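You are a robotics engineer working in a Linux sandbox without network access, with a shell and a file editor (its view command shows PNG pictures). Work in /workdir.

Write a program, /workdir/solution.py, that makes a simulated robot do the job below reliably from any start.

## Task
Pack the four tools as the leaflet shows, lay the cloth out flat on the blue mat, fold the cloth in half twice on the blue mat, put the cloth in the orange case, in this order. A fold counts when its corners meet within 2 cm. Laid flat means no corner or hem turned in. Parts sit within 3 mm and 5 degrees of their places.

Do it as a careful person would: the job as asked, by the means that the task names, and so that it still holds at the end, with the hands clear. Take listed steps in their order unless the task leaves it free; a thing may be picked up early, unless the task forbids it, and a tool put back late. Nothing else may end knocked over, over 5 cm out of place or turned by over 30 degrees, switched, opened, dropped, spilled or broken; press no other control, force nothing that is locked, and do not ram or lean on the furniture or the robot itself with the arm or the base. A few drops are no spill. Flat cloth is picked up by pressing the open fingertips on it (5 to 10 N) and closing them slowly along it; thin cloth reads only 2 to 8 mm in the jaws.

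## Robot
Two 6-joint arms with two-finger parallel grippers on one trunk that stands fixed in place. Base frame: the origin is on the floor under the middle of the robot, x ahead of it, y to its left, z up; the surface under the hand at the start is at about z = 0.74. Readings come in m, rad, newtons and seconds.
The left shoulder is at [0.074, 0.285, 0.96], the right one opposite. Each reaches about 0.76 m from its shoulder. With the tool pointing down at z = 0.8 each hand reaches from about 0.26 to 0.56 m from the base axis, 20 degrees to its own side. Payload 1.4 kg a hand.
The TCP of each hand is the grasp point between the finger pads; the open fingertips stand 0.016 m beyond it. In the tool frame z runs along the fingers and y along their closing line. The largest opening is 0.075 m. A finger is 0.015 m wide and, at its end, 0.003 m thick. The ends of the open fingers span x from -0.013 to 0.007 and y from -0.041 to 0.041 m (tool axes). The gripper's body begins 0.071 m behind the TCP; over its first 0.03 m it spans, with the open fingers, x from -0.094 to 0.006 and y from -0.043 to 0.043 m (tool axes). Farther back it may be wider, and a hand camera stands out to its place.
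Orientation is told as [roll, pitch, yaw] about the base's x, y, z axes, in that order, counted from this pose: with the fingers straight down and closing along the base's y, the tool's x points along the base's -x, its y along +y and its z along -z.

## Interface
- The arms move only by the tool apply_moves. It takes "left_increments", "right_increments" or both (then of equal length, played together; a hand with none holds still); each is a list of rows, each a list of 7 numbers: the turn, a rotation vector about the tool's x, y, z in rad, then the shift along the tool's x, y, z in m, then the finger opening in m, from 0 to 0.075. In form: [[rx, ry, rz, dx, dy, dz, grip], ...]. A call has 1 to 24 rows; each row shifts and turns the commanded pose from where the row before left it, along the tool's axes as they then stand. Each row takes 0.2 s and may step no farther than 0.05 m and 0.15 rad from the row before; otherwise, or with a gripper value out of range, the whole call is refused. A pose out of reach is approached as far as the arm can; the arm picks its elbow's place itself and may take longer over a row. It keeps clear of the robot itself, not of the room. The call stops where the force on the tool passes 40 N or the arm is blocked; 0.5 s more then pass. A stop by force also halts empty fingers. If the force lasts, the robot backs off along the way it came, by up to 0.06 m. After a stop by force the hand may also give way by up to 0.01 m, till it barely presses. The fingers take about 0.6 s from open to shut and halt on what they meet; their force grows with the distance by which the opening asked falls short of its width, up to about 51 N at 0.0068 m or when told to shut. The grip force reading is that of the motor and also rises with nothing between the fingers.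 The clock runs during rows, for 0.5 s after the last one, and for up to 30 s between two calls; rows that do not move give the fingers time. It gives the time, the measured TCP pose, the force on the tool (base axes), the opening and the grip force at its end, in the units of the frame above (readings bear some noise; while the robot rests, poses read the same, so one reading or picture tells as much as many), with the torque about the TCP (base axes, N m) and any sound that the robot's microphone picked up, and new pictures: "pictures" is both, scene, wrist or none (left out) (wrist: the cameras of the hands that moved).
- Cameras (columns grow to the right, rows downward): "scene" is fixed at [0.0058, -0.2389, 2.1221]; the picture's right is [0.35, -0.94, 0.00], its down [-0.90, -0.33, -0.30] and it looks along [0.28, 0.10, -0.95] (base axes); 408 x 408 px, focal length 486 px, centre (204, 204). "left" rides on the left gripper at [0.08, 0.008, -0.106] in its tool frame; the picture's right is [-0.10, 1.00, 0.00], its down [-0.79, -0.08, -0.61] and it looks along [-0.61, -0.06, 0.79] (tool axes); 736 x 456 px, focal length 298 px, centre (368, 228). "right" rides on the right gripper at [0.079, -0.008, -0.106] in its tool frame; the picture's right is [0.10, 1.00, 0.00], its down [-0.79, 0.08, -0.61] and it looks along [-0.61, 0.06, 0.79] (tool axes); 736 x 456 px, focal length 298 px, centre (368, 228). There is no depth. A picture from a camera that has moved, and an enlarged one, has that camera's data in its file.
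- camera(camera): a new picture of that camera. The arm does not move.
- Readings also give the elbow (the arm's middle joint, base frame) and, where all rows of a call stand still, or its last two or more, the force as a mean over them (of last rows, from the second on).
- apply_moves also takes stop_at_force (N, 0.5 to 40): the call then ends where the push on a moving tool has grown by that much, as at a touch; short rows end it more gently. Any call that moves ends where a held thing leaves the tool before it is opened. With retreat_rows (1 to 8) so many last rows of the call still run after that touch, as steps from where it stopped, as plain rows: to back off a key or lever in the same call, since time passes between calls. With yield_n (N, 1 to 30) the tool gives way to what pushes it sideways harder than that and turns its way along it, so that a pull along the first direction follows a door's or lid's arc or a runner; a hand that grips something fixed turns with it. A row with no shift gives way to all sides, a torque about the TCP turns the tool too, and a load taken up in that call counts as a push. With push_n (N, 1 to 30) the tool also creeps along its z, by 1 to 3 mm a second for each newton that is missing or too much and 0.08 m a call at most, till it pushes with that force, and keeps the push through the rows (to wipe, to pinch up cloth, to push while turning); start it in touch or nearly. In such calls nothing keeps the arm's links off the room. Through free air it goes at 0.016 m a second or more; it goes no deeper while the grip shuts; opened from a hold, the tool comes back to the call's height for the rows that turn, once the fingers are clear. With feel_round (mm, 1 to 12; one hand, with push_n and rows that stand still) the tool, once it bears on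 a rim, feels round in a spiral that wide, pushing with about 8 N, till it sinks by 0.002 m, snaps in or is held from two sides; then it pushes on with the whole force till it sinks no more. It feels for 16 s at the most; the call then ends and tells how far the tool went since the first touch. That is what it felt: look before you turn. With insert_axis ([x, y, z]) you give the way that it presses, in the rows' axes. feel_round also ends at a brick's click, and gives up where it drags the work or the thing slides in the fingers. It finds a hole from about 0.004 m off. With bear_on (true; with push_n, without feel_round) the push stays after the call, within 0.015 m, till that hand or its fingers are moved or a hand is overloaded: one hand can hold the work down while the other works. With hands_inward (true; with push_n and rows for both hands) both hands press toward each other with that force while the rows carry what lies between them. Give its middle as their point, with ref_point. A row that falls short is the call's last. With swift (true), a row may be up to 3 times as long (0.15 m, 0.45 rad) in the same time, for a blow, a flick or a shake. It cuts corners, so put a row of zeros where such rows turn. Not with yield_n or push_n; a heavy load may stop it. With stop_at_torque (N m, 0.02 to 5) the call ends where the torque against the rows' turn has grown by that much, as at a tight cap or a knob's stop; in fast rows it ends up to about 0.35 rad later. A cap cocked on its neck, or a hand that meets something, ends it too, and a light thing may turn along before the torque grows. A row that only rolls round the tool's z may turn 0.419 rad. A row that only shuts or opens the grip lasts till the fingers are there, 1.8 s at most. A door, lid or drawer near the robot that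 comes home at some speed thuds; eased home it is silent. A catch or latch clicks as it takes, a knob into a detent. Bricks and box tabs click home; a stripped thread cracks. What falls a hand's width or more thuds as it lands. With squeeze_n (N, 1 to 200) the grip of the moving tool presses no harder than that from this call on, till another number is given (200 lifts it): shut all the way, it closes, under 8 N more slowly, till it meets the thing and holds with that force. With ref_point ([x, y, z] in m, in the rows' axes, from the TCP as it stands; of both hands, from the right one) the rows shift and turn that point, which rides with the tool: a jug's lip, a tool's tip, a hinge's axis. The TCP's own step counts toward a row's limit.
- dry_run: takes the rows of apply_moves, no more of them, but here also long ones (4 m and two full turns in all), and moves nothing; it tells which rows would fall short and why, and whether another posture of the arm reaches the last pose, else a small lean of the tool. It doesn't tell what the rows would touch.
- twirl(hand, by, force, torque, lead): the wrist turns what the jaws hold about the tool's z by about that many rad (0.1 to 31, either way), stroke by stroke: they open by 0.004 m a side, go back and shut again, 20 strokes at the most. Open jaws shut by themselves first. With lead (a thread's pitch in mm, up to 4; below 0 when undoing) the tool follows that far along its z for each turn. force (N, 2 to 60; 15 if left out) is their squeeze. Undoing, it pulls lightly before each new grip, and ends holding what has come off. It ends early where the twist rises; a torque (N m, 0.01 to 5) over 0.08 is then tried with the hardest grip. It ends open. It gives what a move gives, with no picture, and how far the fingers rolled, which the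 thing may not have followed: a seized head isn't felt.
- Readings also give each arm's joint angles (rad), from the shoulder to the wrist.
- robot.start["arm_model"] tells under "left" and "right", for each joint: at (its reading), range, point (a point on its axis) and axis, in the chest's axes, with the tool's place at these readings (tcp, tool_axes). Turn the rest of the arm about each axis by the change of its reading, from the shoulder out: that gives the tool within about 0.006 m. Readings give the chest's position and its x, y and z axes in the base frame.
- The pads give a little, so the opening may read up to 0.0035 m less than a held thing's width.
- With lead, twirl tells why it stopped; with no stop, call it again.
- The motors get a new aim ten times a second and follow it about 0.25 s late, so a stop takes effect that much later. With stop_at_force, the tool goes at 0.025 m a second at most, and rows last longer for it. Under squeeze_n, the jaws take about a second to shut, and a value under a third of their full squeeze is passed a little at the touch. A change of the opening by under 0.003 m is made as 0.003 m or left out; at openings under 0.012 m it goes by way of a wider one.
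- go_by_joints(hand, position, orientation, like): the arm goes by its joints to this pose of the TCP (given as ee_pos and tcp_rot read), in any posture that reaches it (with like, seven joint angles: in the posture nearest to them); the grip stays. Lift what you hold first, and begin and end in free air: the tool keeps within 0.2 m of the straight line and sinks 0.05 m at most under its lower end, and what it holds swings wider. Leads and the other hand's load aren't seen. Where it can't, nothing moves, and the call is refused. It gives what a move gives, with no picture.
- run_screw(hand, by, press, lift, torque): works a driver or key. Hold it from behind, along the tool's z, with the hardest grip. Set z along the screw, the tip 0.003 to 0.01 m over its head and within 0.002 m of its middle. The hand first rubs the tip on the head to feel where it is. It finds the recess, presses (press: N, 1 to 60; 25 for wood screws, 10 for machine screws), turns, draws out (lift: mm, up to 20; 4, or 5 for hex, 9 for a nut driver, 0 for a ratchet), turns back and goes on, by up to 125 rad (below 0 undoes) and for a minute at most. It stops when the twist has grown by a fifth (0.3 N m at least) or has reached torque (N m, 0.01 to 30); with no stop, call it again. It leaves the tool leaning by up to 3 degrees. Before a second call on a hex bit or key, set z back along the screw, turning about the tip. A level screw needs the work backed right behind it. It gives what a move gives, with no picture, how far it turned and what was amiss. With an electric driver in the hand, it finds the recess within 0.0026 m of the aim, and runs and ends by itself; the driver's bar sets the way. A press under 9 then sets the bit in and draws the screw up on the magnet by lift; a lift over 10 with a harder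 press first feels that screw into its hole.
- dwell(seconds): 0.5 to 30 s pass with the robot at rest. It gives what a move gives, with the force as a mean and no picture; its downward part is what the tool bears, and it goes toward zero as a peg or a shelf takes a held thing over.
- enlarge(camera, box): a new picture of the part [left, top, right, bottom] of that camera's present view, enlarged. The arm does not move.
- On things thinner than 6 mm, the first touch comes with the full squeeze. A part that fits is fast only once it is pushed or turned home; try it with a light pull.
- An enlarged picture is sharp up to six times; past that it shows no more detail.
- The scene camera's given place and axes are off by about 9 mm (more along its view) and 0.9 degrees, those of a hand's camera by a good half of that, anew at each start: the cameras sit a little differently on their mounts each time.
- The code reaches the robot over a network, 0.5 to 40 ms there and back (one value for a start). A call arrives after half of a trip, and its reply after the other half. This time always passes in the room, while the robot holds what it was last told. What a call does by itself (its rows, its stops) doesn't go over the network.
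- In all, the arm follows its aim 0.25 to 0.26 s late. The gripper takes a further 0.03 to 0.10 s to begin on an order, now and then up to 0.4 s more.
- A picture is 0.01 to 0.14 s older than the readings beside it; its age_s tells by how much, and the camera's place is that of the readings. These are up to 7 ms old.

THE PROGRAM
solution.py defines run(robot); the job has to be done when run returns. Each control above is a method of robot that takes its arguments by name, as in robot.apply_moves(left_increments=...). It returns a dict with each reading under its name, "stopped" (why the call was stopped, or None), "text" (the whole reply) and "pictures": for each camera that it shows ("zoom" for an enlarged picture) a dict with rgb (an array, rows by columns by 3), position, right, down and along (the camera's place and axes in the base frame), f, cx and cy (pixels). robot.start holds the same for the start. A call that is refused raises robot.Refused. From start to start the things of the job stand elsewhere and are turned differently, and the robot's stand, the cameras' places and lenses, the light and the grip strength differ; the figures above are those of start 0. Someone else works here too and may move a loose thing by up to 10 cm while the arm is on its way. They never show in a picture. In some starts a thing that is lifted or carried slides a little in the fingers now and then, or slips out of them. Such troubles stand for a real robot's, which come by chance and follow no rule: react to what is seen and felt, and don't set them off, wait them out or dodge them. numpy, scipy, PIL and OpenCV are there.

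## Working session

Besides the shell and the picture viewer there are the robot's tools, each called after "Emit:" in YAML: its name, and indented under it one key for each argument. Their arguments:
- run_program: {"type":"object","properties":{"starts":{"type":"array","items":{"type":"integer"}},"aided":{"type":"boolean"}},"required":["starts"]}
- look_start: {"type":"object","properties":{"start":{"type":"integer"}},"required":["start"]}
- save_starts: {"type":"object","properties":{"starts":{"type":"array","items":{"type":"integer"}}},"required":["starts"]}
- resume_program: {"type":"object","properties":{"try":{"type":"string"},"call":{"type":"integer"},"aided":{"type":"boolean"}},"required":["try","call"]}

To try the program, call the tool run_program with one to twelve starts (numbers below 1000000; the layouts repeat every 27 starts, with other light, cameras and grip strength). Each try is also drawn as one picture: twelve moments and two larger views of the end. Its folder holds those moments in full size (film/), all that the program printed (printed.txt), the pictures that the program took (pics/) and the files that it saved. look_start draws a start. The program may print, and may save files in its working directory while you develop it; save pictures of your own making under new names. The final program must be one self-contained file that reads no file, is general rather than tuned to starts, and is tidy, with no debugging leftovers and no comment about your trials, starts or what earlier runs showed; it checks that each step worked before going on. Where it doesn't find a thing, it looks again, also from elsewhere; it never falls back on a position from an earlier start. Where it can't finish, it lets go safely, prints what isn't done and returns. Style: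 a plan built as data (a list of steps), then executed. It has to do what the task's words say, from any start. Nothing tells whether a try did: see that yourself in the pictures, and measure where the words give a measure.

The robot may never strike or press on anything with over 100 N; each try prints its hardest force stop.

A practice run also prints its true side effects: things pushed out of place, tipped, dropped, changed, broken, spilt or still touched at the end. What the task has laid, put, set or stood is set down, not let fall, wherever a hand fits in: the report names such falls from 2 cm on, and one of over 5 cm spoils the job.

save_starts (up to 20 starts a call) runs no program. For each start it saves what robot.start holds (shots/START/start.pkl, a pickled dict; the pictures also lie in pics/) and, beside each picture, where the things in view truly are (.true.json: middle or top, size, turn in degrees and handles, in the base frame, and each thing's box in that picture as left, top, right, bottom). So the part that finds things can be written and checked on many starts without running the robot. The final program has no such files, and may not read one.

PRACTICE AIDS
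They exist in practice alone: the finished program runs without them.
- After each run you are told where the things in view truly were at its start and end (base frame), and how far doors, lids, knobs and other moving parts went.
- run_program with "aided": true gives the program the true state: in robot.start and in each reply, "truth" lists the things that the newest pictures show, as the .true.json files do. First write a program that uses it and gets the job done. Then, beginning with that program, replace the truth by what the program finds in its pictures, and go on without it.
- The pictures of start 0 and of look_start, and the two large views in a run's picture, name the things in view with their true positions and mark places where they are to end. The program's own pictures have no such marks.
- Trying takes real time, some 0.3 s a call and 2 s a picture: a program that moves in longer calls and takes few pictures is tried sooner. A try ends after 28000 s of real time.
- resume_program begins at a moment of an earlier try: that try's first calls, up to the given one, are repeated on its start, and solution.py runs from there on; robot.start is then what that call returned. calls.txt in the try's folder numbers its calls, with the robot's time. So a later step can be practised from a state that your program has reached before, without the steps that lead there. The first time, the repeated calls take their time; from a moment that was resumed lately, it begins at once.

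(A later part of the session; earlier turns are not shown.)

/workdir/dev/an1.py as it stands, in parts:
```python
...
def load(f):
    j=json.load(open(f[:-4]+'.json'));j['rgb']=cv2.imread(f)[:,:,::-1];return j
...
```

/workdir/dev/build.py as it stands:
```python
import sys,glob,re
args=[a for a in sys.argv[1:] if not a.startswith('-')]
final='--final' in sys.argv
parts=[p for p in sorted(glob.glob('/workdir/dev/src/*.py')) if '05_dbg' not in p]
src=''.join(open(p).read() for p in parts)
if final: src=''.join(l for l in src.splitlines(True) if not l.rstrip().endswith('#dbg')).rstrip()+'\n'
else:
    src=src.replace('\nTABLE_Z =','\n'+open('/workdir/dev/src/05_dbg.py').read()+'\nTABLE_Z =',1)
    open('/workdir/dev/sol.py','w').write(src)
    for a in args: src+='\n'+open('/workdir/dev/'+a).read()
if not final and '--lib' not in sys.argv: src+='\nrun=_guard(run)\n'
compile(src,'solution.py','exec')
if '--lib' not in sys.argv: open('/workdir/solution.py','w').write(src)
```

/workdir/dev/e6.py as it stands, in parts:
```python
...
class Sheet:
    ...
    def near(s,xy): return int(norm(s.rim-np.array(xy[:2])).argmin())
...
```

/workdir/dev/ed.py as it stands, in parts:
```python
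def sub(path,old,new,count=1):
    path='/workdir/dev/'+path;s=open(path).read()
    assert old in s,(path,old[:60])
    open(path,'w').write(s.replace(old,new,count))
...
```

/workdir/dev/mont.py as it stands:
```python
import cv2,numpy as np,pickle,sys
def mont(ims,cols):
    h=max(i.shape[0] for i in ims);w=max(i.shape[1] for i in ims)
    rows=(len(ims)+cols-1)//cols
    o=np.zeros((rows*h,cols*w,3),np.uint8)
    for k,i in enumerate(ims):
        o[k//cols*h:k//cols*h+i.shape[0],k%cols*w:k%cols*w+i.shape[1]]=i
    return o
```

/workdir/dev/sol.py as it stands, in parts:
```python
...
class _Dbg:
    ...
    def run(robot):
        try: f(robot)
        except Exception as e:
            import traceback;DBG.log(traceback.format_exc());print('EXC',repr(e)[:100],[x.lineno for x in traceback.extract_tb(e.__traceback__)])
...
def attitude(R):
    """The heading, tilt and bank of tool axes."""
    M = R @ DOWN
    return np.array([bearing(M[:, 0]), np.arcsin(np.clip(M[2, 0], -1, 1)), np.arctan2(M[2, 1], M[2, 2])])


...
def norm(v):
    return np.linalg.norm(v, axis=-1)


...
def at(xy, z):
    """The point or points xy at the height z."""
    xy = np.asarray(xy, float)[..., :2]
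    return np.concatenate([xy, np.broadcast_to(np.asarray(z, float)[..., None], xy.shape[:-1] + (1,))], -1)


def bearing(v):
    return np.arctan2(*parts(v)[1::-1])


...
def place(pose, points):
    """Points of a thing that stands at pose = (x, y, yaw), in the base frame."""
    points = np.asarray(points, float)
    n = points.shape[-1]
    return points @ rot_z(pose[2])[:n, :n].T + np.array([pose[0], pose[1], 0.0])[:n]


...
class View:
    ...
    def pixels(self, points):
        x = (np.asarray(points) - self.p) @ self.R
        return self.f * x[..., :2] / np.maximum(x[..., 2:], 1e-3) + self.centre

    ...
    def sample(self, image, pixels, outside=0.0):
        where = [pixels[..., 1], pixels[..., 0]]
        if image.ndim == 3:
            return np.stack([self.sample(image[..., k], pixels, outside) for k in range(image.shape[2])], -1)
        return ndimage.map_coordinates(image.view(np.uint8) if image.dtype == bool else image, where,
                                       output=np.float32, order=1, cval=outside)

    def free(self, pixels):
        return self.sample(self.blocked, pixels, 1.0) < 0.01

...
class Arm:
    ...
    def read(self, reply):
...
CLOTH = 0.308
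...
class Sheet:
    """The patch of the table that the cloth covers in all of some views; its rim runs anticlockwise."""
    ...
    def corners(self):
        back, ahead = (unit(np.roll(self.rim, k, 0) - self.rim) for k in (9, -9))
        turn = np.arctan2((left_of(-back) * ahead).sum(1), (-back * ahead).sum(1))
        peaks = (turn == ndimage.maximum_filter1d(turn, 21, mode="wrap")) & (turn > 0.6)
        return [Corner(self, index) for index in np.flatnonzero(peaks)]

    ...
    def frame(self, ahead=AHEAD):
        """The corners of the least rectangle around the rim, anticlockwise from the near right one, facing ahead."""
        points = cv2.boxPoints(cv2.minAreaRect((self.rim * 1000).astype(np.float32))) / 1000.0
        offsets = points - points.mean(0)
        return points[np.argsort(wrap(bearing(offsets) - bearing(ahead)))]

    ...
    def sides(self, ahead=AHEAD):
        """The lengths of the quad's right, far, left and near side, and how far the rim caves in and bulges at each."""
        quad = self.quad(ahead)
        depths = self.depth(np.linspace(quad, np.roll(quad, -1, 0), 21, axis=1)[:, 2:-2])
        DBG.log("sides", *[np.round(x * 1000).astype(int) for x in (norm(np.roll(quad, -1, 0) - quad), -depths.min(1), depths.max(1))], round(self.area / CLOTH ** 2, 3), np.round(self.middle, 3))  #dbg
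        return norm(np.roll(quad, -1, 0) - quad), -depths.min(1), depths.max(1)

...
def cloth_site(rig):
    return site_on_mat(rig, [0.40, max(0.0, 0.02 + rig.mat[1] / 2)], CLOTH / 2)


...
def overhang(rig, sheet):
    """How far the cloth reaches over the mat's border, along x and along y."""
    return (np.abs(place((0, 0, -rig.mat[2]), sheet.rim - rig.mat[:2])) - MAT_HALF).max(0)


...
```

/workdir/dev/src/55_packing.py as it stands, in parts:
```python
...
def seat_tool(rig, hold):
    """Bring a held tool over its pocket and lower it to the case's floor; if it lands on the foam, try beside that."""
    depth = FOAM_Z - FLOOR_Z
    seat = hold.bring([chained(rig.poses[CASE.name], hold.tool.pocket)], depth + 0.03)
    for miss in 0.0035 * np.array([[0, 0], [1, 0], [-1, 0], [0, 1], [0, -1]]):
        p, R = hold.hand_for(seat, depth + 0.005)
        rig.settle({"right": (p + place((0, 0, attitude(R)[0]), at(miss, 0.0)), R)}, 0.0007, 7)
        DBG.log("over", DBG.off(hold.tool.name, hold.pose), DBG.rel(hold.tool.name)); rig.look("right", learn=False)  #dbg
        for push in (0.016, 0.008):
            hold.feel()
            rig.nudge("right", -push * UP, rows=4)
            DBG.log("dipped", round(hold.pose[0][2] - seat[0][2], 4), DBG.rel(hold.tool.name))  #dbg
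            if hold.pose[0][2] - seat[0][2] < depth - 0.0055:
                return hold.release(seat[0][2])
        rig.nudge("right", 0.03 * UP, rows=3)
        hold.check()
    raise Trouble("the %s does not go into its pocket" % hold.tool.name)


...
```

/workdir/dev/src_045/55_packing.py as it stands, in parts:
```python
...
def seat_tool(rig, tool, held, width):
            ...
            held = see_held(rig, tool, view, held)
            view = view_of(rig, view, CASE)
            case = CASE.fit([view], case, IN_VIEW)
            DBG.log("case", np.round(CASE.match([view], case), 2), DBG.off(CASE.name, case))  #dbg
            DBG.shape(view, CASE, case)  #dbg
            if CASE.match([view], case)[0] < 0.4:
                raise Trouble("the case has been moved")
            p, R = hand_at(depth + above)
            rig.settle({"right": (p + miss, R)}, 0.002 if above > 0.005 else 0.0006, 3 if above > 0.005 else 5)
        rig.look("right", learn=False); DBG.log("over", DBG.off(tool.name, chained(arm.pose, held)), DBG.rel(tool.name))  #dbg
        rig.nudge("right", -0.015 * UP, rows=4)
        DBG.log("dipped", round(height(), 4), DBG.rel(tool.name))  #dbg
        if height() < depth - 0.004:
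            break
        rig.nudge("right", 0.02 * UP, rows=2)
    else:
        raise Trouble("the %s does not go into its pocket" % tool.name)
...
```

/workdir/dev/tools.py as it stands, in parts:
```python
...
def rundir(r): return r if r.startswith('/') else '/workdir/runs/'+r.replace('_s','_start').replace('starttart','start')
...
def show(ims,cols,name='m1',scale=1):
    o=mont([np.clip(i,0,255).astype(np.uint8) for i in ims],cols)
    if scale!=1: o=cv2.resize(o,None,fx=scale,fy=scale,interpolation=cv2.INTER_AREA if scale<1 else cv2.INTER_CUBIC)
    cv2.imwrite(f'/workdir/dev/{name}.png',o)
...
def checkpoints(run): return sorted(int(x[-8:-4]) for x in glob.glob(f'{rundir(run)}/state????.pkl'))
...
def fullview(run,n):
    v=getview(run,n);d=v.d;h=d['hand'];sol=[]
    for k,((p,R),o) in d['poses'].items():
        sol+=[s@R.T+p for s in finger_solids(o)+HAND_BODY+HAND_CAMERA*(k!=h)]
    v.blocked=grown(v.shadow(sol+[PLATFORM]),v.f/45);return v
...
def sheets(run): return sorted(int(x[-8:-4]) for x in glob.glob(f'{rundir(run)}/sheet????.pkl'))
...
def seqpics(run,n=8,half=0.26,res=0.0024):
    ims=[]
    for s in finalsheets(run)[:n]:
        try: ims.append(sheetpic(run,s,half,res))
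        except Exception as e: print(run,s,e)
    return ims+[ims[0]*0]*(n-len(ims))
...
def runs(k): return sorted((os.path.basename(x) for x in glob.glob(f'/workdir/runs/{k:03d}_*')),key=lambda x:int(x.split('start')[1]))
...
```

```bash
cd /workdir/dev; python - <<'E'
from ed import *
sub('src/55_packing.py','''[[0, 0], [1, 0], [-1, 0], [0, 1], [0, -1]]''','''[[0, 0, 0], [-1, 0, 0], [1, 0, 0], [0, 1, 0], [0, -1, 0]]''')
sub('src/55_packing.py','''p + place((0, 0, attitude(R)[0]), at(miss, 0.0)), R''','p + miss, R')
E
cp -r src src_047; cat q9.py; python q9.py 26; cat e16.py; cat src/20_vision.py | sed -n 1,110p
```

```text
from tools import *
def brief(run):
    o=[]
    for l in open(rundir(run)+'/dbg.txt'):
        if not l.startswith('['): continue
        n=l[1:].split()[0];l=l.split('] ',1)[-1].strip()
        if l.startswith('PINCH'): o.append('P'+''.join(m[0]+('+' if float(m[1])>0.0006 else '-') for m in re.findall(r"'(l|r)\w+': \(([\d.]+)",l)))
        elif l.startswith('edge ['): o.append('E'+('+' if l.endswith(' 1.0') else '-'))
        elif l.startswith('apex'): o.append('apex'+l.split()[1][1:])
        elif l.startswith('cloth rel'): o.append('r'+l.split()[-2][1:])
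        elif l.startswith('cloth stro'): o.append('s'+l.split()[-2][1:])
        elif l.startswith('TROUB'): o.append(l[8:].split('[')[0].replace('the ',''))
        elif l.startswith('checkp'): o.append(f'|{n}|')
        elif l.startswith('FLAT'): o.append('FLAT')
        elif l.startswith('cloth once'): o.append('ONCE')
        elif l.startswith('cloth twice'): o.append('TWICE')
        elif l.startswith('!!'): o.append('!'+('slip' if 'left the tool' in l else 'arm' if 'other arm' in l else 'body' if "robot's body" in l else 'far' if 'out of reach' in l else l[3:60]))
    print(run[-7:],' '.join(o))
if __name__=='__main__':
    for r in runs(int(sys.argv[1])): brief(r)
_start0 Pl+ cloth has been moved  |29| Pl+ Pr+ r.36 apex.234 Pr+ r.4 |73| E- Pl+r+ r.51 |89| E+ Pr+l+ r.73 |107| E+ Pr-l+ Pr+ r.74 |130| E- Pl+r+ r.93 |148| s.95 |162| s.99 |176| FLAT Pl-r- cloth could not be pinched  FLAT Pl+r- cloth could not be pinched  E- Pl+r+ r.97 |223| FLAT Pl+r+ pinch is a wad  E- Pl+r+ r.93
_start1 Pl- Pl+ !slip Pr- Pr+ r.5 apex.365 Pr+ r.67 |62| E- Pl-r+ Pl+ r.74 |83| E+ Pr+l- Pl+ r.87 |106| s.95 |117| s.97 |129| s.98 |141| FLAT !slip !slip Pl+r- cloth could not be pinched  FLAT !slip Pl+r+ pinch is a wad  E- Pl+r+ r.93 |198| s.98 |212| E+ Pr+l+ !far !far !far arms were stopped on their way  |238| E- Pl+r- Pr+ r.28
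_start4 !slip Pl+ Pr+ r.45 apex.4 Pr+ r.77 |54| E- Pl+r- Pr- Pr+ r.92 |82| s.98 |96| !STOP stopped in row 8 (left hand): the force on the tool  s.97 |112| E- Pl-r- Pl+r+ r.44 |137| Pl+ Pr+ r.5 apex.315 Pr+ r.4 |181| E- Pl+r+ r.51 |197| E+ Pr+l+ r.7 |217| E- Pl+r+ r.88
_start5 Pl+ Pr+ r.33 apex.288 cloth could not be pinched  |43| E- Pl+r+ r.54 |60| E- Pl+r- Pr+ r.7 |81| E+ Pr+l- Pl+ r.89 |101| s.96 |113| s.97 |125| E- Pl-r- cloth could not be pinched  |137| s.98 |150| FLAT !slip !slip Pl-r- cloth could not be pinched  s.98 |178| s.98 |188| s.98 |198| s.98 |208| E- Pl-r+ Pl+ r.92 |231| s.97 |244| s.98 |255| s.98
_start7 Pl+ Pr+ r.38 apex.259 Pr- Pr+ r.53 |55| E- Pl+r- Pr+ r.59 |76| E- Pl-r+ Pl+ r.4 |98| E- Pl+r+ r.48 |115| E+ Pr-l- Pr+l+ r.78 |137| E- Pl-r- Pl+r+ r.76 |159| E+ Pr+l+ r.89 |175| s.9 |189| !STOP stopped in row 3 (right hand): the force on the tool !body !body !refused it found no way there; nothing moved !body !refused it found no way there; nothing moved arms were stopped on their way  !refused it found no way there; nothing moved !refused it found no way there; nothing moved |210| E- Pl+r+ r.81 |226| E+ Pr+l+ !slip !STOP stopped in row 7 (right hand): the force on the tool !STOP stopped in row 6 (right hand): the force on the tool arms were stopped on their way 
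_start8 Pl+ Pr+ r.25 apex.321 Pr+ r.27 |52| E- Pl+r+ r.28 |69| E- Pl+r+ r.32 |86| E+ Pr-l+ Pr+ r.56 |109| E+ Pr+l- Pl+ r.57 |133| E+ Pr+l+ r.48 |152| E- Pl-r+ Pl+ r.7 |174| E+ Pr+l+ r.83 |192| s.91 |205| s.98 |218| E+ Pr+l- !arm Pl+ r.48
start11 !slip Pl+ !slip Pr+ r.34 apex.304 Pr+ r.62 |56| E- !slip Pl-r+ Pl+ r.89 |82| E+ Pr+l+ r.9 |98| s.97 |110| FLAT !slip !slip Pl+r- cloth could not be pinched  s.99 |143| s.97 |155| E+ !slip Pr-l- Pr+l+ r.83 |180| s.95 |191| s.95 |204| E- Pl-r- Pl+r+ r.82 |226| E+ Pr+l+ r.81
start12 Pl+ Pr- Pr- Pr+ r.49 apex.309 Pr+ r.52 |60| E+ Pr+l+ r.74 |76| E- Pl+r+ r.9 |92| E+ !slip Pr-l+ Pr+ r.91 |116| s.98 |127| FLAT !slip !slip Pl+r- cloth could not be pinched  s.98 |162| s.94 |173| E- Pl+r+ r.95 |191| E+ Pr+l+ r.9 |207| s.98 |220| FLAT Pl+r+ r.54
start14 Pl+ Pr+ r.33 apex.185 Pr+ r.31 |51| E+ Pr+l+ r.3 |67| E+ cloth has been moved  |74| E+ Pr+l+ r.25 |90| E+ cloth has been moved  |97| cloth has been moved  |108| E+ Pr-l+ cloth has been moved  !arm !arm
start18 Pl+ Pr+ r.56 apex.274 Pr- Pr- Pr+ r.41 |64| E- Pl+r+ r.47 |81| E- Pl+r+ r.38 |97| E- Pl+r+ r.67 |115| E+ Pr+l+ r.83 |132| s.91 |146| s.96 |160| E- Pl-r+ Pl+ r.95 |184| s.98 |198| s.96 |212| E- Pl-r+ Pl+ r.85 |235| E+ Pr+l- Pl+ r.94
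start19 Pl+ Pr+ r.44 apex.229 Pr- Pr- Pr+ r.33 |59| E+ cloth has been moved  |70| Pl+ Pr+ r.23 apex.209 Pr+ r.47 |115| E+ Pr+l+ r.51 |132| E- Pl+r+ r.81 |149| E+ Pr+l+ r.87 |165| E+ Pr-l+ Pr+ r.79 |186| E+ Pr+l+ r.72 |202| E+ Pr+l+ r.74 |218| E+ Pr+l+ r.66
start25 !slip !slip !slip Pl+ !slip !slip Pl- !slip Pl+ Pr+ r.42 apex.344 !slip Pr- Pr+ r.41 |81| E+ cloth has been moved  |88| E+ cloth has been moved  |95| E+ Pr+l+ r.89 |114| s.97 |125| FLAT !slip !slip Pl-r- cloth could not be pinched  s.98 |155| FLAT !slip !slip Pl-r- cloth could not be pinched  s.98 |182| FLAT !slip Pl-r- cloth could not be pinched  s.99 |209| s.97 |221| FLAT !slip !slip Pl-r+ cloth could not be pinched 
def run(robot):
    rig=Rig(robot)
    if not cached(rig,robot): calibrate0(rig,robot)
    else: park0(rig,'left');park0(rig,'right')
    blocks(rig)
    global watch_mat
    w0=watch_mat
    def watch_mat(rig):
        if DBG.t>LIMIT: raise RuntimeError('time')
        return w0(rig)
    sheet=find_cloth(rig)
    for k in range(4):
        sheet=spread_cloth(rig,sheet);DBG.log('FLAT');DBG.cloth('flat')
        try:
            sheet=fold_once(rig,sheet);DBG.cloth('once');DBG.checkpoint()
            sheet=fold_again(rig,sheet);DBG.cloth('twice');DBG.checkpoint()
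            break
        except Trouble as e:
            DBG.log('TROUBLE',e,where(e));DBG.cloth('failed');put_cloth_down(rig);sheet=watch_mat(rig)
    else: return
    mid=np.array(DBG.truth['service case']['centre'][:2])-[0.037,0]
    stow_cloth(rig,sheet,mid)
    rig.survey('right',patch_of_table(mid,0.1,0.1),(0.2,0.3),upright=2)
LIMIT=430
# ---------------------------------------------------------------- pictures

class View:
    """A picture with the best known pose of its camera."""

    def __init__(self, picture, gain=None):
        rgb = picture["rgb"].astype(np.float32)
        self.gain = white_balance(rgb) if gain is None else gain
        self.rgb = cv2.GaussianBlur(rgb * self.gain, (0, 0), 0.7)
        self.size = np.array(rgb.shape[1::-1])
        self.f = float(picture["f"])
        self.centre = np.array([picture["cx"], picture["cy"]], float) - 0.5
        self.p = np.array(picture["position"], float)
        self.R = Rotation.from_matrix(np.array([picture[k] for k in ("right", "down", "along")]).T).as_matrix()
        self.blocked, self.masks, self.level = np.zeros(rgb.shape[:2], bool), {}, 0.0

    def behind(self, solids, level=0.0):
        """The same view for a thing that some solids hide, as something does whatever of it lies below a level."""
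        view = copy.copy(self)
        view.blocked, view.level = self.blocked | grown(self.shadow(solids), 2), level
        return view

    def mask(self, colour):
        """Where a colour test holds, without specks and small holes."""
        if colour not in self.masks:
            self.masks[colour] = cv2.medianBlur(colour(self.rgb).astype(np.uint8), 3) > 0
        return self.masks[colour]

    def pixels(self, points):
        x = (np.asarray(points) - self.p) @ self.R
        return self.f * x[..., :2] / np.maximum(x[..., 2:], 1e-3) + self.centre

    def sight(self, pixels):
        """Lines of sight in the camera's axes, with a depth of one."""
        return at((np.asarray(pixels, float) - self.centre) / self.f, 1.0)

    def on_level(self, pixels, z):
        rays = self.sight(pixels) @ self.R.T
        return self.p + rays * ((z - self.p[2]) / np.minimum(rays[..., 2], -1e-3))[..., None]

    def sample(self, image, pixels, outside=0.0):
        where = [pixels[..., 1], pixels[..., 0]]
        if image.ndim == 3:
            return np.stack([self.sample(image[..., k], pixels, outside) for k in range(image.shape[2])], -1)
        return ndimage.map_coordinates(image.view(np.uint8) if image.dtype == bool else image, where,
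                                       output=np.float32, order=1, cval=outside)

    def free(self, pixels):
        return self.sample(self.blocked, pixels, 1.0) < 0.01

    def shadow(self, solids):
        """The mask of the pixels that convex solids cover."""
        mask = np.zeros(self.size[::-1], np.uint8)
        for solid in solids:
            depth = (solid - self.p) @ self.R[:, 2] - 0.005
            front, back = np.flatnonzero(depth > 0), np.flatnonzero(depth <= 0)
            cuts = [solid[i] + (solid[j] - solid[i]) * depth[i] / (depth[i] - depth[j]) for i in front for j in back]
            if len(front):
                corners = np.clip(self.pixels(np.vstack([solid[front]] + cuts)), -3e4, 3e4)
                cv2.fillConvexPoly(mask, cv2.convexHull(np.round(corners).astype(np.int32)), 1)
        return mask > 0

    def shift(self, twist):
        self.p = self.p + twist[:3]
        self.R = exp_rot(twist[3:]) @ self.R


def white_balance(rgb):
    """Channel gains that make the table and the walls a neutral grey."""
    px = rgb[::4, ::4].reshape(-1, 3)
    px = px[(px.min(1) > 60) & (px.max(1) < 245)]
    gain = np.ones(3, np.float32)
    for spread in (0.3, 0.15):
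        scaled = px * gain
        grey = px[np.ptp(scaled, axis=1) < spread * scaled.max(1)]
        if len(grey) > 50:
            gain = 1 / np.median(grey / grey.mean(1, keepdims=True), 0)
    return gain.astype(np.float32)


def contrast(a, b):
    return (a - b) / (a + b + 10)


def is_mat(rgb):
    r, g, b = np.moveaxis(rgb, -1, 0)
    return (contrast(b, r) > 0.22) & (contrast(g, r) > 0.09) & (b > 40)


def is_table(rgb):
    return (rgb.min(-1) > 52) & (np.ptp(rgb, axis=-1) < 0.29 * rgb.max(-1))


def is_cloth(rgb):
    r, g, b = np.moveaxis(rgb, -1, 0)
    return (contrast(g, b) > 0.2) & (g > 0.72 * r) & (g < 1.15 * r)


def is_yellowish(rgb):
    r, g, b = np.moveaxis(rgb, -1, 0)
    return (g > 1.5 * b) & (g > 0.6 * r)


def is_orange(rgb):
    r, g, b = np.moveaxis(rgb, -1, 0)
    return (contrast(r, b) > 0.25) & (g < 0.7 * r) & (g - b > 0.19 * (r - b))


def is_navy(rgb):
    r, g, b = np.moveaxis(rgb, -1, 0)
```

```bash
cd /workdir/dev; python build.py --lib; python - <<'E'
from tools import *
ims=[]
for s in (8,14,19,18,7,0): ims+=seqpics('026_start%d'%s,8,res=0.0023)
show(ims,8)
E
```

```text
(no output)
```

View /workdir/dev/m1.png

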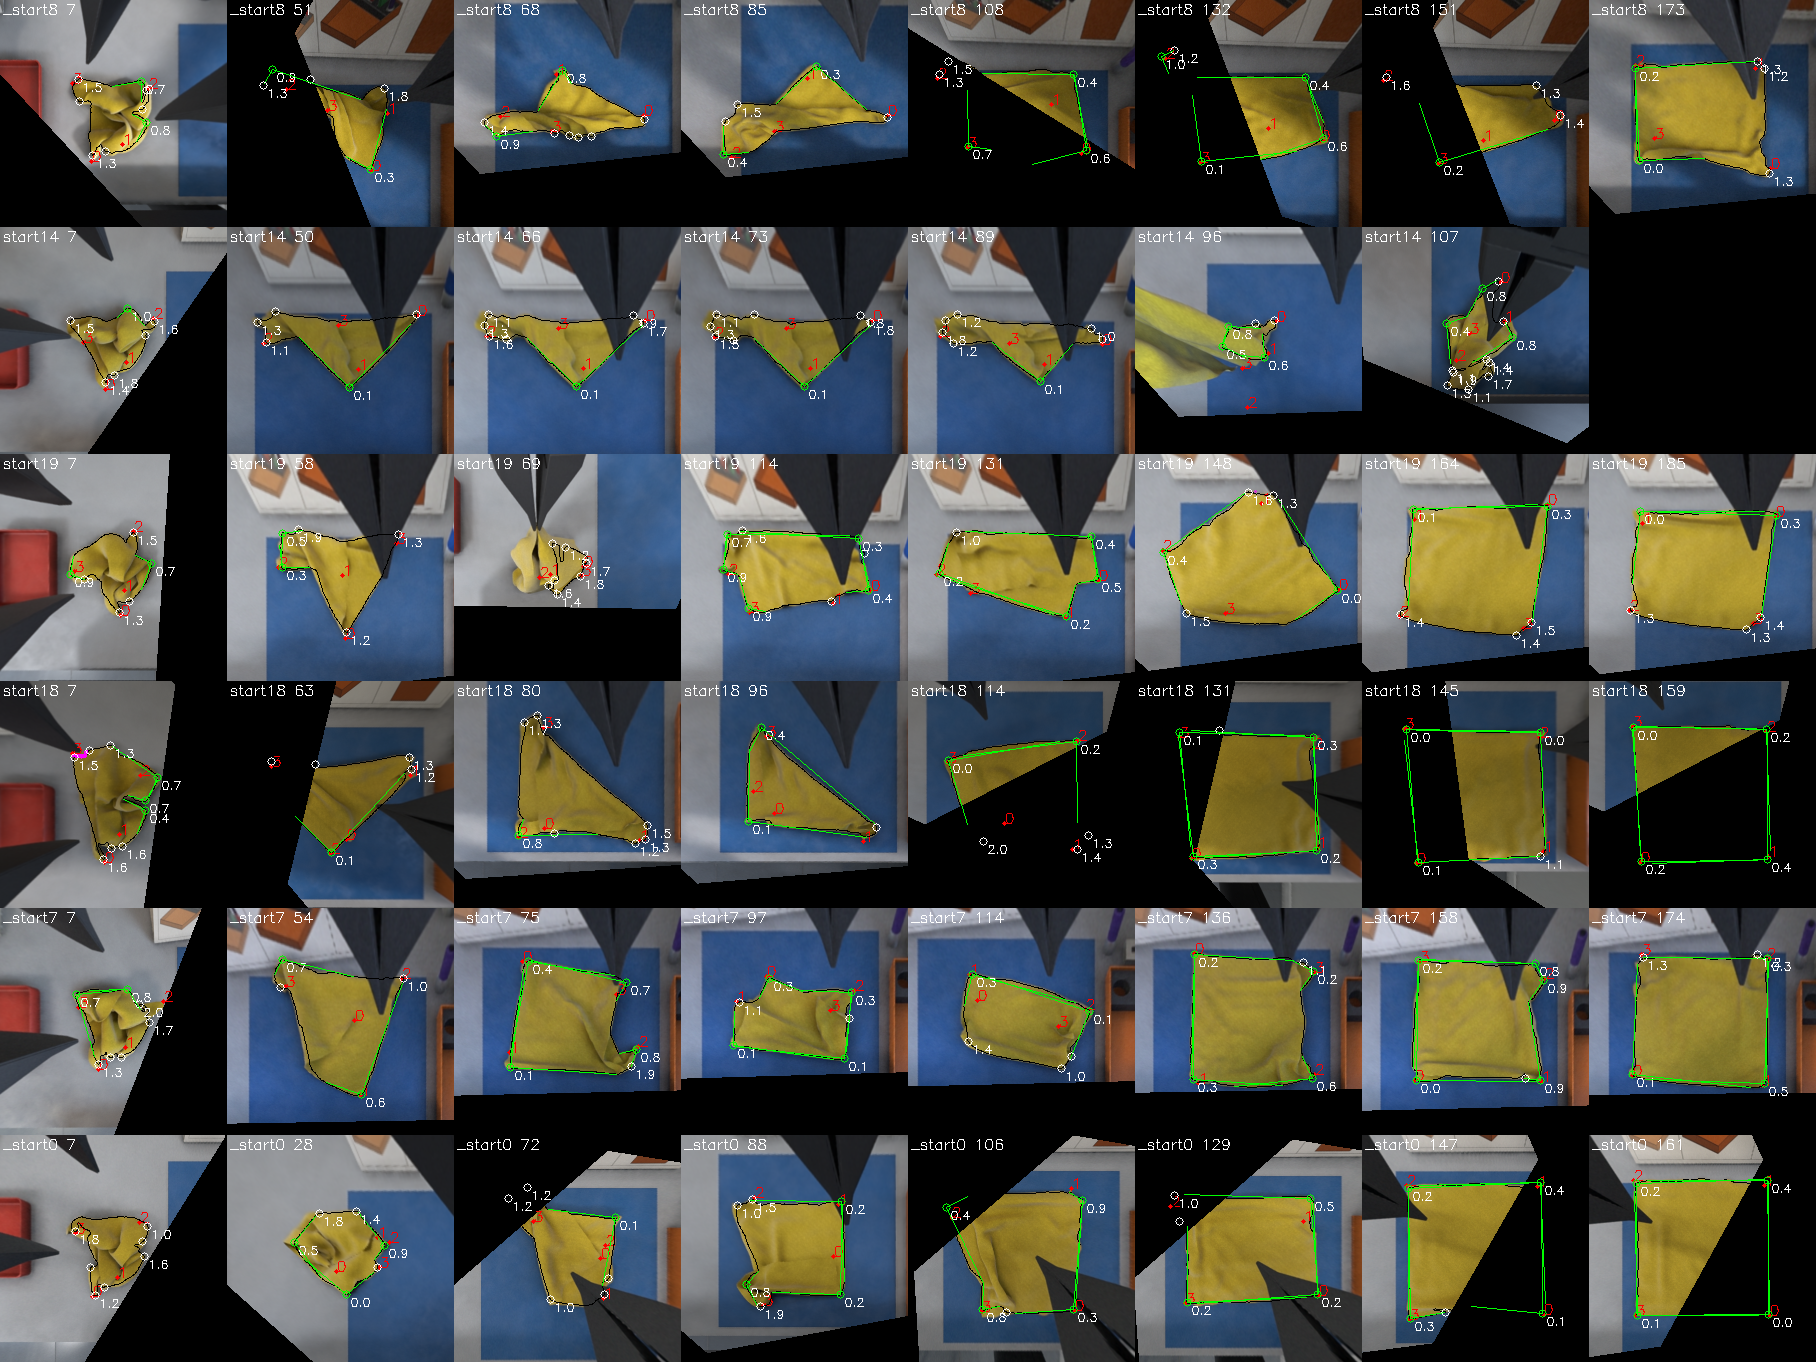

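```bash
cd /workdir/dev; cat > q14.py <<'E'
from tools import *
def states(run):
    S=sheets(run)
    for c in checkpoints(run):
        s=[x for x in S if x<c]
        if not s: continue
        d=pickle.load(open(f'{rundir(run)}/sheet{s[-1]:04d}.pkl','rb'));V=[fullview(run,i) for i in d['views']]
        yield c,s[-1],V,V[-1].d['truth'].get('cloth'),V[-1].d['mat']
if __name__=='__main__':
  for r in runs(int(sys.argv[1])):
    for c,s,V,t,m in states(r):
        if t['lies_open']<0.93: continue
        S=Sheet(V);l,d,b=S.sides();C=np.array(t['own_corners']);rig=type('R',(),dict(mat=m));f=S.frame();i=lambda x:np.round(np.array(x)*1000).astype(int).tolist()
        print(r[-2:],c,t['lies_open'],'top',round((t['top_z']-0.742)*1000),'T',i(sorted(norm(np.roll(C,1,0)-C))),'| A%.3f'%(S.area/CLOTH**2),i(l),'d',i(d.max()),'b',i(b.max()),'ov',i(overhang(rig,S)),'off',i(cloth_site(rig)-S.middle),'yaw%.0f'%np.degrees(bearing(f[1]-f[0])))
E
python q14.py 26 | sed 's/, / /g'
```

```text
t0 148 0.93 top 27 T [294 302 308 310] | A0.952 [301 304 299 308] d 23 b 6 ov [-27 -30] off [-31 -4] yaw2
t0 162 0.95 top 15 T [299 302 307 309] | A0.992 [308 303 303 301] d 4 b 9 ov [9 -31] off [-58 -3] yaw0
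t0 176 0.99 top 16 T [303 305 310 311] | A1.014 [305 306 304 307] d 3 b 11 ov [-41 -34] off [-9 -1] yaw-0
t0 223 0.97 top 19 T [288 296 313 317] | A1.009 [300 301 305 313] d 4 b 8 ov [-29 -28] off [-23 -6] yaw2
t1 117 0.95 top 19 T [288 306 310 312] | A0.992 [309 309 291 304] d 2 b 7 ov [-12 -42] off [24 -1] yaw0
t1 129 0.97 top 11 T [308 310 313 313] | A1.024 [308 304 302 306] d 2 b 8 ov [31 -43] off [63 -6] yaw1
t1 141 0.98 top 8 T [306 312 312 314] | A1.014 [310 302 305 310] d 8 b 9 ov [-20 -32] off [10 -1] yaw3
t1 198 0.93 top 20 T [286 304 315 316] | A0.966 [297 305 278 309] d 1 b 9 ov [-28 -38] off [-32 -1] yaw-1
t1 212 0.98 top 11 T [307 310 313 314] | A1.018 [308 299 305 305] d 1 b 14 ov [8 -41] off [-51 -2] yaw-0
t4 96 0.98 top 18 T [286 298 311 316] | A1.003 [309 295 311 307] d 5 b 8 ov [8 -11] off [-50 4] yaw-3
t4 112 0.97 top 16 T [294 301 314 316] | A1.018 [309 294 312 308] d 3 b 8 ov [44 -13] off [-88 5] yaw-2
t5 113 0.96 top 11 T [289 306 312 313] | A1.000 [310 308 306 289] d 9 b 11 ov [-26 -3] off [15 7] yaw-0
t5 125 0.97 top 9 T [292 307 312 313] | A1.007 [309 306 307 294] d 6 b 8 ov [-8 -1] off [60 9] yaw-1
t5 137 0.97 top 9 T [292 304 309 313] | A1.002 [305 302 307 295] d 5 b 8 ov [-7 -2] off [61 8] yaw-1
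t5 150 0.98 top 9 T [302 307 307 313] | A1.020 [308 300 307 303] d 1 b 7 ov [-18 -4] off [12 9] yaw-2
t5 178 0.98 top 9 T [301 305 312 312] | A1.022 [301 306 305 305] d -1 b 7 ov [-20 0] off [13 9] yaw-2
t5 188 0.98 top 9 T [301 305 312 312] | A1.023 [300 306 306 306] d 0 b 8 ov [-20 1] off [13 8] yaw-2
t5 198 0.98 top 9 T [300 304 313 313] | A1.022 [298 307 307 306] d 1 b 10 ov [-20 0] off [13 6] yaw-2
t5 208 0.98 top 9 T [300 305 313 314] | A1.021 [299 307 305 306] d 1 b 9 ov [-20 -2] off [13 6] yaw-2
t5 244 0.97 top 10 T [304 307 310 312] | A1.001 [307 302 298 300] d 5 b 12 ov [52 -15] off [-56 -2] yaw2
t5 255 0.98 top 9 T [306 311 311 314] | A1.023 [310 304 307 301] d 6 b 10 ov [2 -13] off [-9 1] yaw1
t8 218 0.98 top 12 T [280 285 297 299] | A1.018 [303 303 292 295] d 1 b 19 ov [-25 -10] off [42 6] yaw4
11 110 0.97 top 16 T [293 299 307 311] | A1.002 [306 296 309 304] d 6 b 7 ov [-16 -14] off [17 -1] yaw-0
11 143 0.99 top 10 T [300 304 307 313] | A1.021 [309 295 306 309] d 2 b 10 ov [21 -18] off [52 -4] yaw-1
11 155 0.97 top 11 T [301 302 306 315] | A1.021 [309 291 310 304] d 4 b 13 ov [-21 -10] off [11 -1] yaw0
11 191 0.95 top 19 T [271 293 296 308] | A0.989 [307 309 274 301] d 4 b 17 ov [-9 -16] off [16 -9] yaw-4
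11 204 0.95 top 13 T [296 299 302 304] | A1.001 [303 296 294 298] d 4 b 13 ov [24 -19] off [53 -12] yaw-4
12 127 0.98 top 13 T [301 302 311 313] | A1.011 [311 302 295 309] d 3 b 10 ov [-20 -37] off [12 -5] yaw-4
12 162 0.98 top 7 T [300 311 311 314] | A1.023 [310 297 303 309] d 2 b 8 ov [-13 -29] off [48 -4] yaw-7
12 173 0.94 top 15 T [296 300 302 305] | A0.973 [301 288 294 295] d -1 b 17 ov [-12 -33] off [8 0] yaw-6
12 191 0.95 top 14 T [296 300 307 317] | A0.967 [296 303 287 310] d 4 b 12 ov [14 -37] off [-28 0] yaw-0
12 220 0.98 top 11 T [306 309 312 315] | A1.019 [308 307 296 311] d 2 b 11 ov [-17 -31] off [12 -2] yaw-5
18 160 0.96 top 18 T [286 295 307 313] | A0.999 [299 306 309 288] d 2 b 9 ov [23 -27] off [31 11] yaw1
18 184 0.95 top 12 T [287 291 303 304] | A0.988 [302 305 298 269] d 3 b 36 ov [-34 -42] off [-24 -7] yaw1
18 198 0.98 top 12 T [299 300 304 307] | A1.009 [309 298 296 294] d 2 b 15 ov [-17 -46] off [-55 -7] yaw1
18 212 0.96 top 12 T [294 297 303 307] | A0.989 [306 297 290 288] d 2 b 14 ov [22 -49] off [-95 -7] yaw1
25 125 0.97 top 16 T [299 306 306 308] | A0.998 [301 305 301 304] d 8 b 10 ov [-10 -20] off [1 16] yaw-3
25 155 0.98 top 11 T [307 307 308 312] | A1.018 [302 302 306 308] d 3 b 9 ov [-29 -20] off [39 16] yaw-3
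25 182 0.98 top 11 T [301 307 310 312] | A1.014 [299 304 307 303] d 4 b 10 ov [-19 -25] off [10 17] yaw-2
25 209 0.99 top 11 T [305 306 309 313] | A1.023 [302 302 306 307] d 3 b 10 ov [-22 -23] off [50 16] yaw-1
25 221 0.97 top 11 T [297 302 308 311] | A0.998 [297 307 301 299] d 7 b 12 ov [-11 -28] off [3 16] yaw-1
```

```bash
cd /workdir/dev; ls ../runs | sed 's/_start.*//' | uniq -c | tr '\n' ' '; cat > q15.py <<'E'
from q14 import *
num=lambda s:np.array([float(x) for x in re.findall(r'-?\d+\.?\d*',s)])
rows=[]
for k in (25,26):
 for r in runs(k):
    L=[l for l in open(rundir(r)+'/dbg.txt').read().splitlines() if l.startswith('[')]
    ev=[(int(l[1:].split()[0]),l.split('] ',1)[1]) for l in L]
    st=list(states(r))
    for (c,s,V,t,m),nx in zip(st,st[1:]):
        e=[x for n,x in ev if c<=n<nx[0]];ed=[x for x in e if x.startswith('edge [')]
        if not ed or any(x.startswith(('FLAT','apex')) for x in e): continue
        ends=num(ed[0])[:4].reshape(2,2);way=num(ed[0])[4];C=np.array(t['own_corners'])[:,:2];S=Sheet(V)
        d=norm(ends[:,None]-C);near=d.argmin(1);adj=(near[0]-near[1])%2==1
        cs=S.corners();P=np.array([x.point for x in cs]);dd=norm(P[:,None]-C);best=min(max(dd[:,i].min(),dd[:,(i+1)%4].min()) for i in range(4))
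        pin=''.join('+' if float(m_[1])>0.0006 else '-' for x in e if x.startswith('PINCH') for m_ in re.findall(r"'(l|r)\w+': \(([\d.]+)",x))
        rows.append((r,c,t['lies_open'],nx[3]['lies_open'],d.min(1).max(),adj,best,way,pin,norm(ends[0]-ends[1]),any('TROUB' in x for x in e)))
for x in sorted(rows,key=lambda x:(not x[5],x[4])): print(x[0][1:3],x[0][9:],x[1],'%.2f>%.2f'%x[2:4],'d%d'%(x[4]*1000),'adj' if x[5] else 'NO','best%d'%(x[6]*1000),'+' if x[7]>0 else '-',x[8],'L%d'%(x[9]*1000),'T'*x[10],end=' | ')
E
python q15.py
```

```text
      1 002       1 004       1 005       3 006       1 007       3 008       2 009       6 010       6 011       6 012       1 013       1 014       1 015       1 016       1 017       1 018       1 019       1 020      12 021       1 022       1 023       1 024      12 025      12 026       1 027       1 028       1 029       1 030       1 031       1 032       1 033       1 034       1 035       1 036       1 037       1 038       1 039       1 040       1 041       1 042       4 043       1 044       4 045      12 046      12 047 25 25 134 0.53>0.91 d1 adj best1 + ++ L303  | 25 14 81 0.74>0.91 d3 adj best3 + ++ L257  | 26 0 130 0.74>0.93 d3 adj best3 - ++ L301  | 26 12 173 0.94>0.95 d3 adj best3 - ++ L294  | 26 5 125 0.97>0.97 d3 adj best3 - -- L308 T | 26 5 208 0.98>0.92 d4 adj best4 - -++ L307  | 26 7 210 0.91>0.81 d4 adj best4 - ++ L288  | 26 11 204 0.95>0.82 d4 adj best4 - --++ L302  | 25 8 182 0.86>0.95 d4 adj best3 - ++ L290  | 25 11 112 0.67>0.63 d4 adj best4 -  L280 T | 25 11 130 0.63>0.84 d4 adj best4 + ++ L232  | 25 18 123 0.91>0.95 d4 adj best3 - ++ L307  | 26 1 83 0.74>0.87 d4 adj best5 + +-+ L305  | 25 4 182 0.96>0.95 d4 adj best3 - ++ L300  | 25 11 85 0.74>0.67 d4 adj best4 - -+-- L288 T | 25 12 174 0.81>0.74 d4 adj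 best3 + +--- L305 T | 26 4 54 0.77>0.92 d4 adj best4 - +--+ L308  | 26 18 160 0.96>0.95 d4 adj best3 - -++ L308  | 25 19 139 0.90>0.87 d4 adj best2 + ++ L300  | 26 18 212 0.96>0.85 d4 adj best5 - -++ L306  | 25 4 77 0.50>0.70 d5 adj best4 + ++ L295  | 25 5 78 0.44>0.82 d5 adj best5 + ++ L245  | 25 7 57 0.82>0.88 d5 adj best3 - ++ L300  | 25 8 140 0.87>0.83 d5 adj best4 + ----++ L289  | 25 5 111 0.88>0.94 d5 adj best4 - ++ L297  | 26 7 55 0.53>0.59 d5 adj best4 - +-+ L284  | 25 8 94 0.85>0.83 d5 adj best5 + -----+ L297 T | 25 5 161 0.93>0.89 d5 adj best3 + +-+ L305  | 25 7 93 0.92>0.41 d5 adj best4 + -----+ L302 T | 26 1 212 0.98>0.34 d5 adj best4 + ++ L308 T | 26 12 76 0.74>0.90 d6 adj best5 - ++ L303  | 26 18 115 0.67>0.83 d6 adj best5 + ++ L296  | 25 12 111 0.69>0.65 d6 adj best6 + ++ L290  | 26 19 132 0.51>0.81 d6 adj best5 - ++ L307  | 25 12 199 0.74>0.64 d6 adj best6 + +--+ L306  | 25 0 67 0.74>0.95 d6 adj best4 - ++ L266  | 25 4 95 0.70>0.70 d6 adj best6 -  L290 T | 25 14 166 0.96>0.97 d6 adj best6 + ------ L311 T | 25 19 49 0.55>0.89 d6 adj best6 - ++ L297  | 26 5 81 0.70>0.89 d6 adj best4 + +-+ L285  | 26 11 155 0.97>0.83 d6 adj best6 + --++ L307  | 25 8 49 0.58>0.82 d6 adj best7 - ++ L286  | 25 0 113 0.95>0.93 d6 adj best3 + -++ L302  | 25 4 103 0.70>0.79 d6 adj best6 - ++ L292  | 26 11 56 0.62>0.89 d6 adj best6 - -++ L267  | 26 11 82 0.89>0.90 d7 adj best3 + ++ L289  | 26 12 191 0.95>0.90 d7 adj best3 + ++ L302  | 25 1 54 0.44>0.39 d7 adj best7 - ++ L291  | 25 19 90 0.91>0.80 d7 adj best2 + ----+- L302 T | 25 12 90 0.82>0.69 d8 adj best8 + +-+ L299  | 25 0 48 0.36>0.74 d8 adj best8 + ++ L241  | 25 25 66 0.40>0.47 d8 adj best7 - -++ L285  | 26 4 112 0.97>0.44 d8 adj best4 - --++ L312  | 26 7 115 0.48>0.78 d8 adj best7 + --++ L283  | 25 7 150 0.76>0.82 d8 adj best5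 - ++ L289  | 26 4 197 0.51>0.69 d9 adj best9 + ++ L288  | 25 18 73 0.43>0.42 d10 adj best9 - ++ L304  | 25 18 167 0.93>0.94 d12 adj best4 + ++ L298  | 25 11 155 0.84>0.88 d12 adj best12 - ++ L307  | 26 12 92 0.90>0.91 d13 adj best4 + -++ L300  | 26 18 81 0.47>0.38 d13 adj best11 - ++ L291  | 26 7 137 0.78>0.76 d15 adj best5 - --++ L290  | 26 8 152 0.48>0.70 d15 adj best8 - -++ L297  | 25 11 69 0.79>0.74 d16 adj best6 - ++ L255  | 25 4 133 0.82>0.89 d16 adj best16 + -++ L290  | 25 11 51 0.72>0.79 d18 adj best13 + ++ L293  | 26 8 174 0.70>0.83 d19 adj best17 + ++ L297  | 26 1 62 0.67>0.74 d21 adj best3 - -++ L321  | 25 14 122 0.92>0.96 d23 adj best6 - ++ L278  | 25 14 58 0.40>0.74 d24 adj best24 - +-+ L252  | 26 19 165 0.87>0.79 d25 adj best21 + -++ L308  | 25 4 61 0.39>0.50 d25 adj best10 - ++ L254  | 26 19 202 0.72>0.74 d27 adj best21 + ++ L310  | 26 19 186 0.79>0.72 d29 adj best20 + ++ L314  | 25 1 105 0.45>0.68 d30 adj best3 + ++ L270  | 26 25 88 0.41>0.41 d31 adj best9 +  L303 T | 25 18 57 0.41>0.43 d31 adj best31 - ++ L294  | 26 7 76 0.59>0.40 d33 adj best32 - -++ L292  | 26 25 95 0.41>0.89 d33 adj best10 + ++ L305  | 26 25 81 0.41>0.41 d34 adj best9 +  L311 T | 26 8 86 0.34>0.56 d34 adj best34 + -++ L293  | 25 12 128 0.65>0.81 d34 adj best3 - ++ L249  | 26 0 107 0.73>0.74 d36 adj best5 + -++ L312  | 25 25 88 0.47>0.46 d38 adj best3 + ----++ L280  | 25 18 89 0.42>0.91 d40 adj best5 + ++ L288  | 25 12 72 0.41>0.82 d41 adj best5 + ++ L256  | 26 19 149 0.81>0.87 d41 adj best35 + ++ L305  | 26 18 64 0.41>0.47 d42 adj best12 - ++ L283  | 26 7 159 0.76>0.89 d42 adj best5 + ++ L269  | 26 0 89 0.51>0.73 d43 adj best7 + ++ L241  | 25 1 72 0.39>0.41 d45 adj best2 + ++ L272  | 26 12 60 0.52>0.74 d51 adj best6 + ++ L302  | 25 7 121 0.41>0.41 d57 adj best4 +  L239 T | 26 18 97 0.38>0.67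 d64 adj best64 - ++ L295  | 26 19 59 0.33>0.16 d79 adj best21 +  L269 T | 25 7 132 0.41>0.76 d86 adj best4 + ++ L223  | 26 8 109 0.56>0.57 d86 adj best12 + +-+ L311  | 26 8 133 0.57>0.48 d144 adj best8 + ++ L311  | 25 12 54 0.39>0.41 d5 NO best21 - ++ L304  | 25 1 88 0.41>0.45 d8 NO best7 - ++ L313  | 25 25 117 0.46>0.53 d11 NO best3 - ++ L344  | 25 5 59 0.30>0.44 d12 NO best11 - ++ L299  | 26 8 69 0.29>0.34 d44 NO best9 - ++ L341  | 26 14 67 0.30>0.30 d52 NO best43 +  L333 T | 26 8 52 0.27>0.29 d53 NO best58 - ++ L311  | 26 14 74 0.30>0.25 d54 NO best42 + ++ L331  | 26 14 90 0.25>0.14 d63 NO best38 +  L311 T | 26 5 43 0.37>0.54 d77 NO best5 - ++ L298  | 26 14 51 0.31>0.30 d79 NO best45 + ++ L323  | 26 4 181 0.40>0.51 d88 NO best7 - ++ L303  | 26 5 60 0.54>0.70 d111 NO best5 - +-+ L317  | 26 7 98 0.40>0.48 d113 NO best5 - ++ L254  | 26 0 73 0.40>0.51 d121 NO best48 - ++ L251  | 26 19 115 0.47>0.51 d123 NO best8 + ++ L303  | 
```

```bash
cd /workdir/dev; cat >> tools.py <<'E'

def merged(V,c=None,half=0.22,res=0.0012,label='',z=0.745,rim=None):
    c=V[-1].d['mat'] if c is None else c
    X,Y=np.meshgrid(np.arange(c[0]+half,c[0]-half,-res),np.arange(c[1]+half,c[1]-half,-res),indexing='ij');G=at(np.dstack([X,Y]),z);im=np.zeros(X.shape+(3,));best=np.zeros(X.shape)
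    for v in V:
        u=v.pixels(G);w=v.free(u)/norm(G-v.p);m=w>best;im[m]=v.sample(v.rgb,u)[m][:,::-1];best=np.maximum(best,w)
    im=np.ascontiguousarray(np.clip(im*200/max(np.percentile(im[...,2],90),60),0,255).astype(np.uint8));t=V[-1].d['truth'].get('cloth')
    px=lambda p:(int((c[1]+half-p[1])/res),int((c[0]+half-p[0])/res))
    for k,p in enumerate(t['own_corners'] if t else []): cv2.circle(im,px(p),3,(0,0,255),-1)
    if rim is not None: cv2.polylines(im,[np.array([px(p) for p in rim],np.int32)],True,(0,0,0),1)
    cv2.putText(im,label+(' %.2f'%t['lies_open'] if t else ''),(2,14),0,0.5,(255,255,255),1);return im
def sheetviews(run,c):
    s=[x for x in sheets(run) if x<=c][-1];return [fullview(run,i) for i in pickle.load(open(f'{rundir(run)}/sheet{s:04d}.pkl','rb'))['views']]
def statepic(run,c,**k): return merged(sheetviews(run,c),label=f'{run[9:]}@{c}',**k)
E
python - <<'E'
from tools import *
ims=[]
for s,c in ((7,210),(11,204),(18,212),(11,155),(4,112),(1,83),(18,115),(19,132),(12,76),(11,56),(11,82),(12,191),(0,130),(4,54),(5,81)):
    r='026_start%d'%s;C=checkpoints(r);ims.append(statepic(r,C[C.index(c)+1]))
show(ims,5)
E
```

```text
(no output)
```

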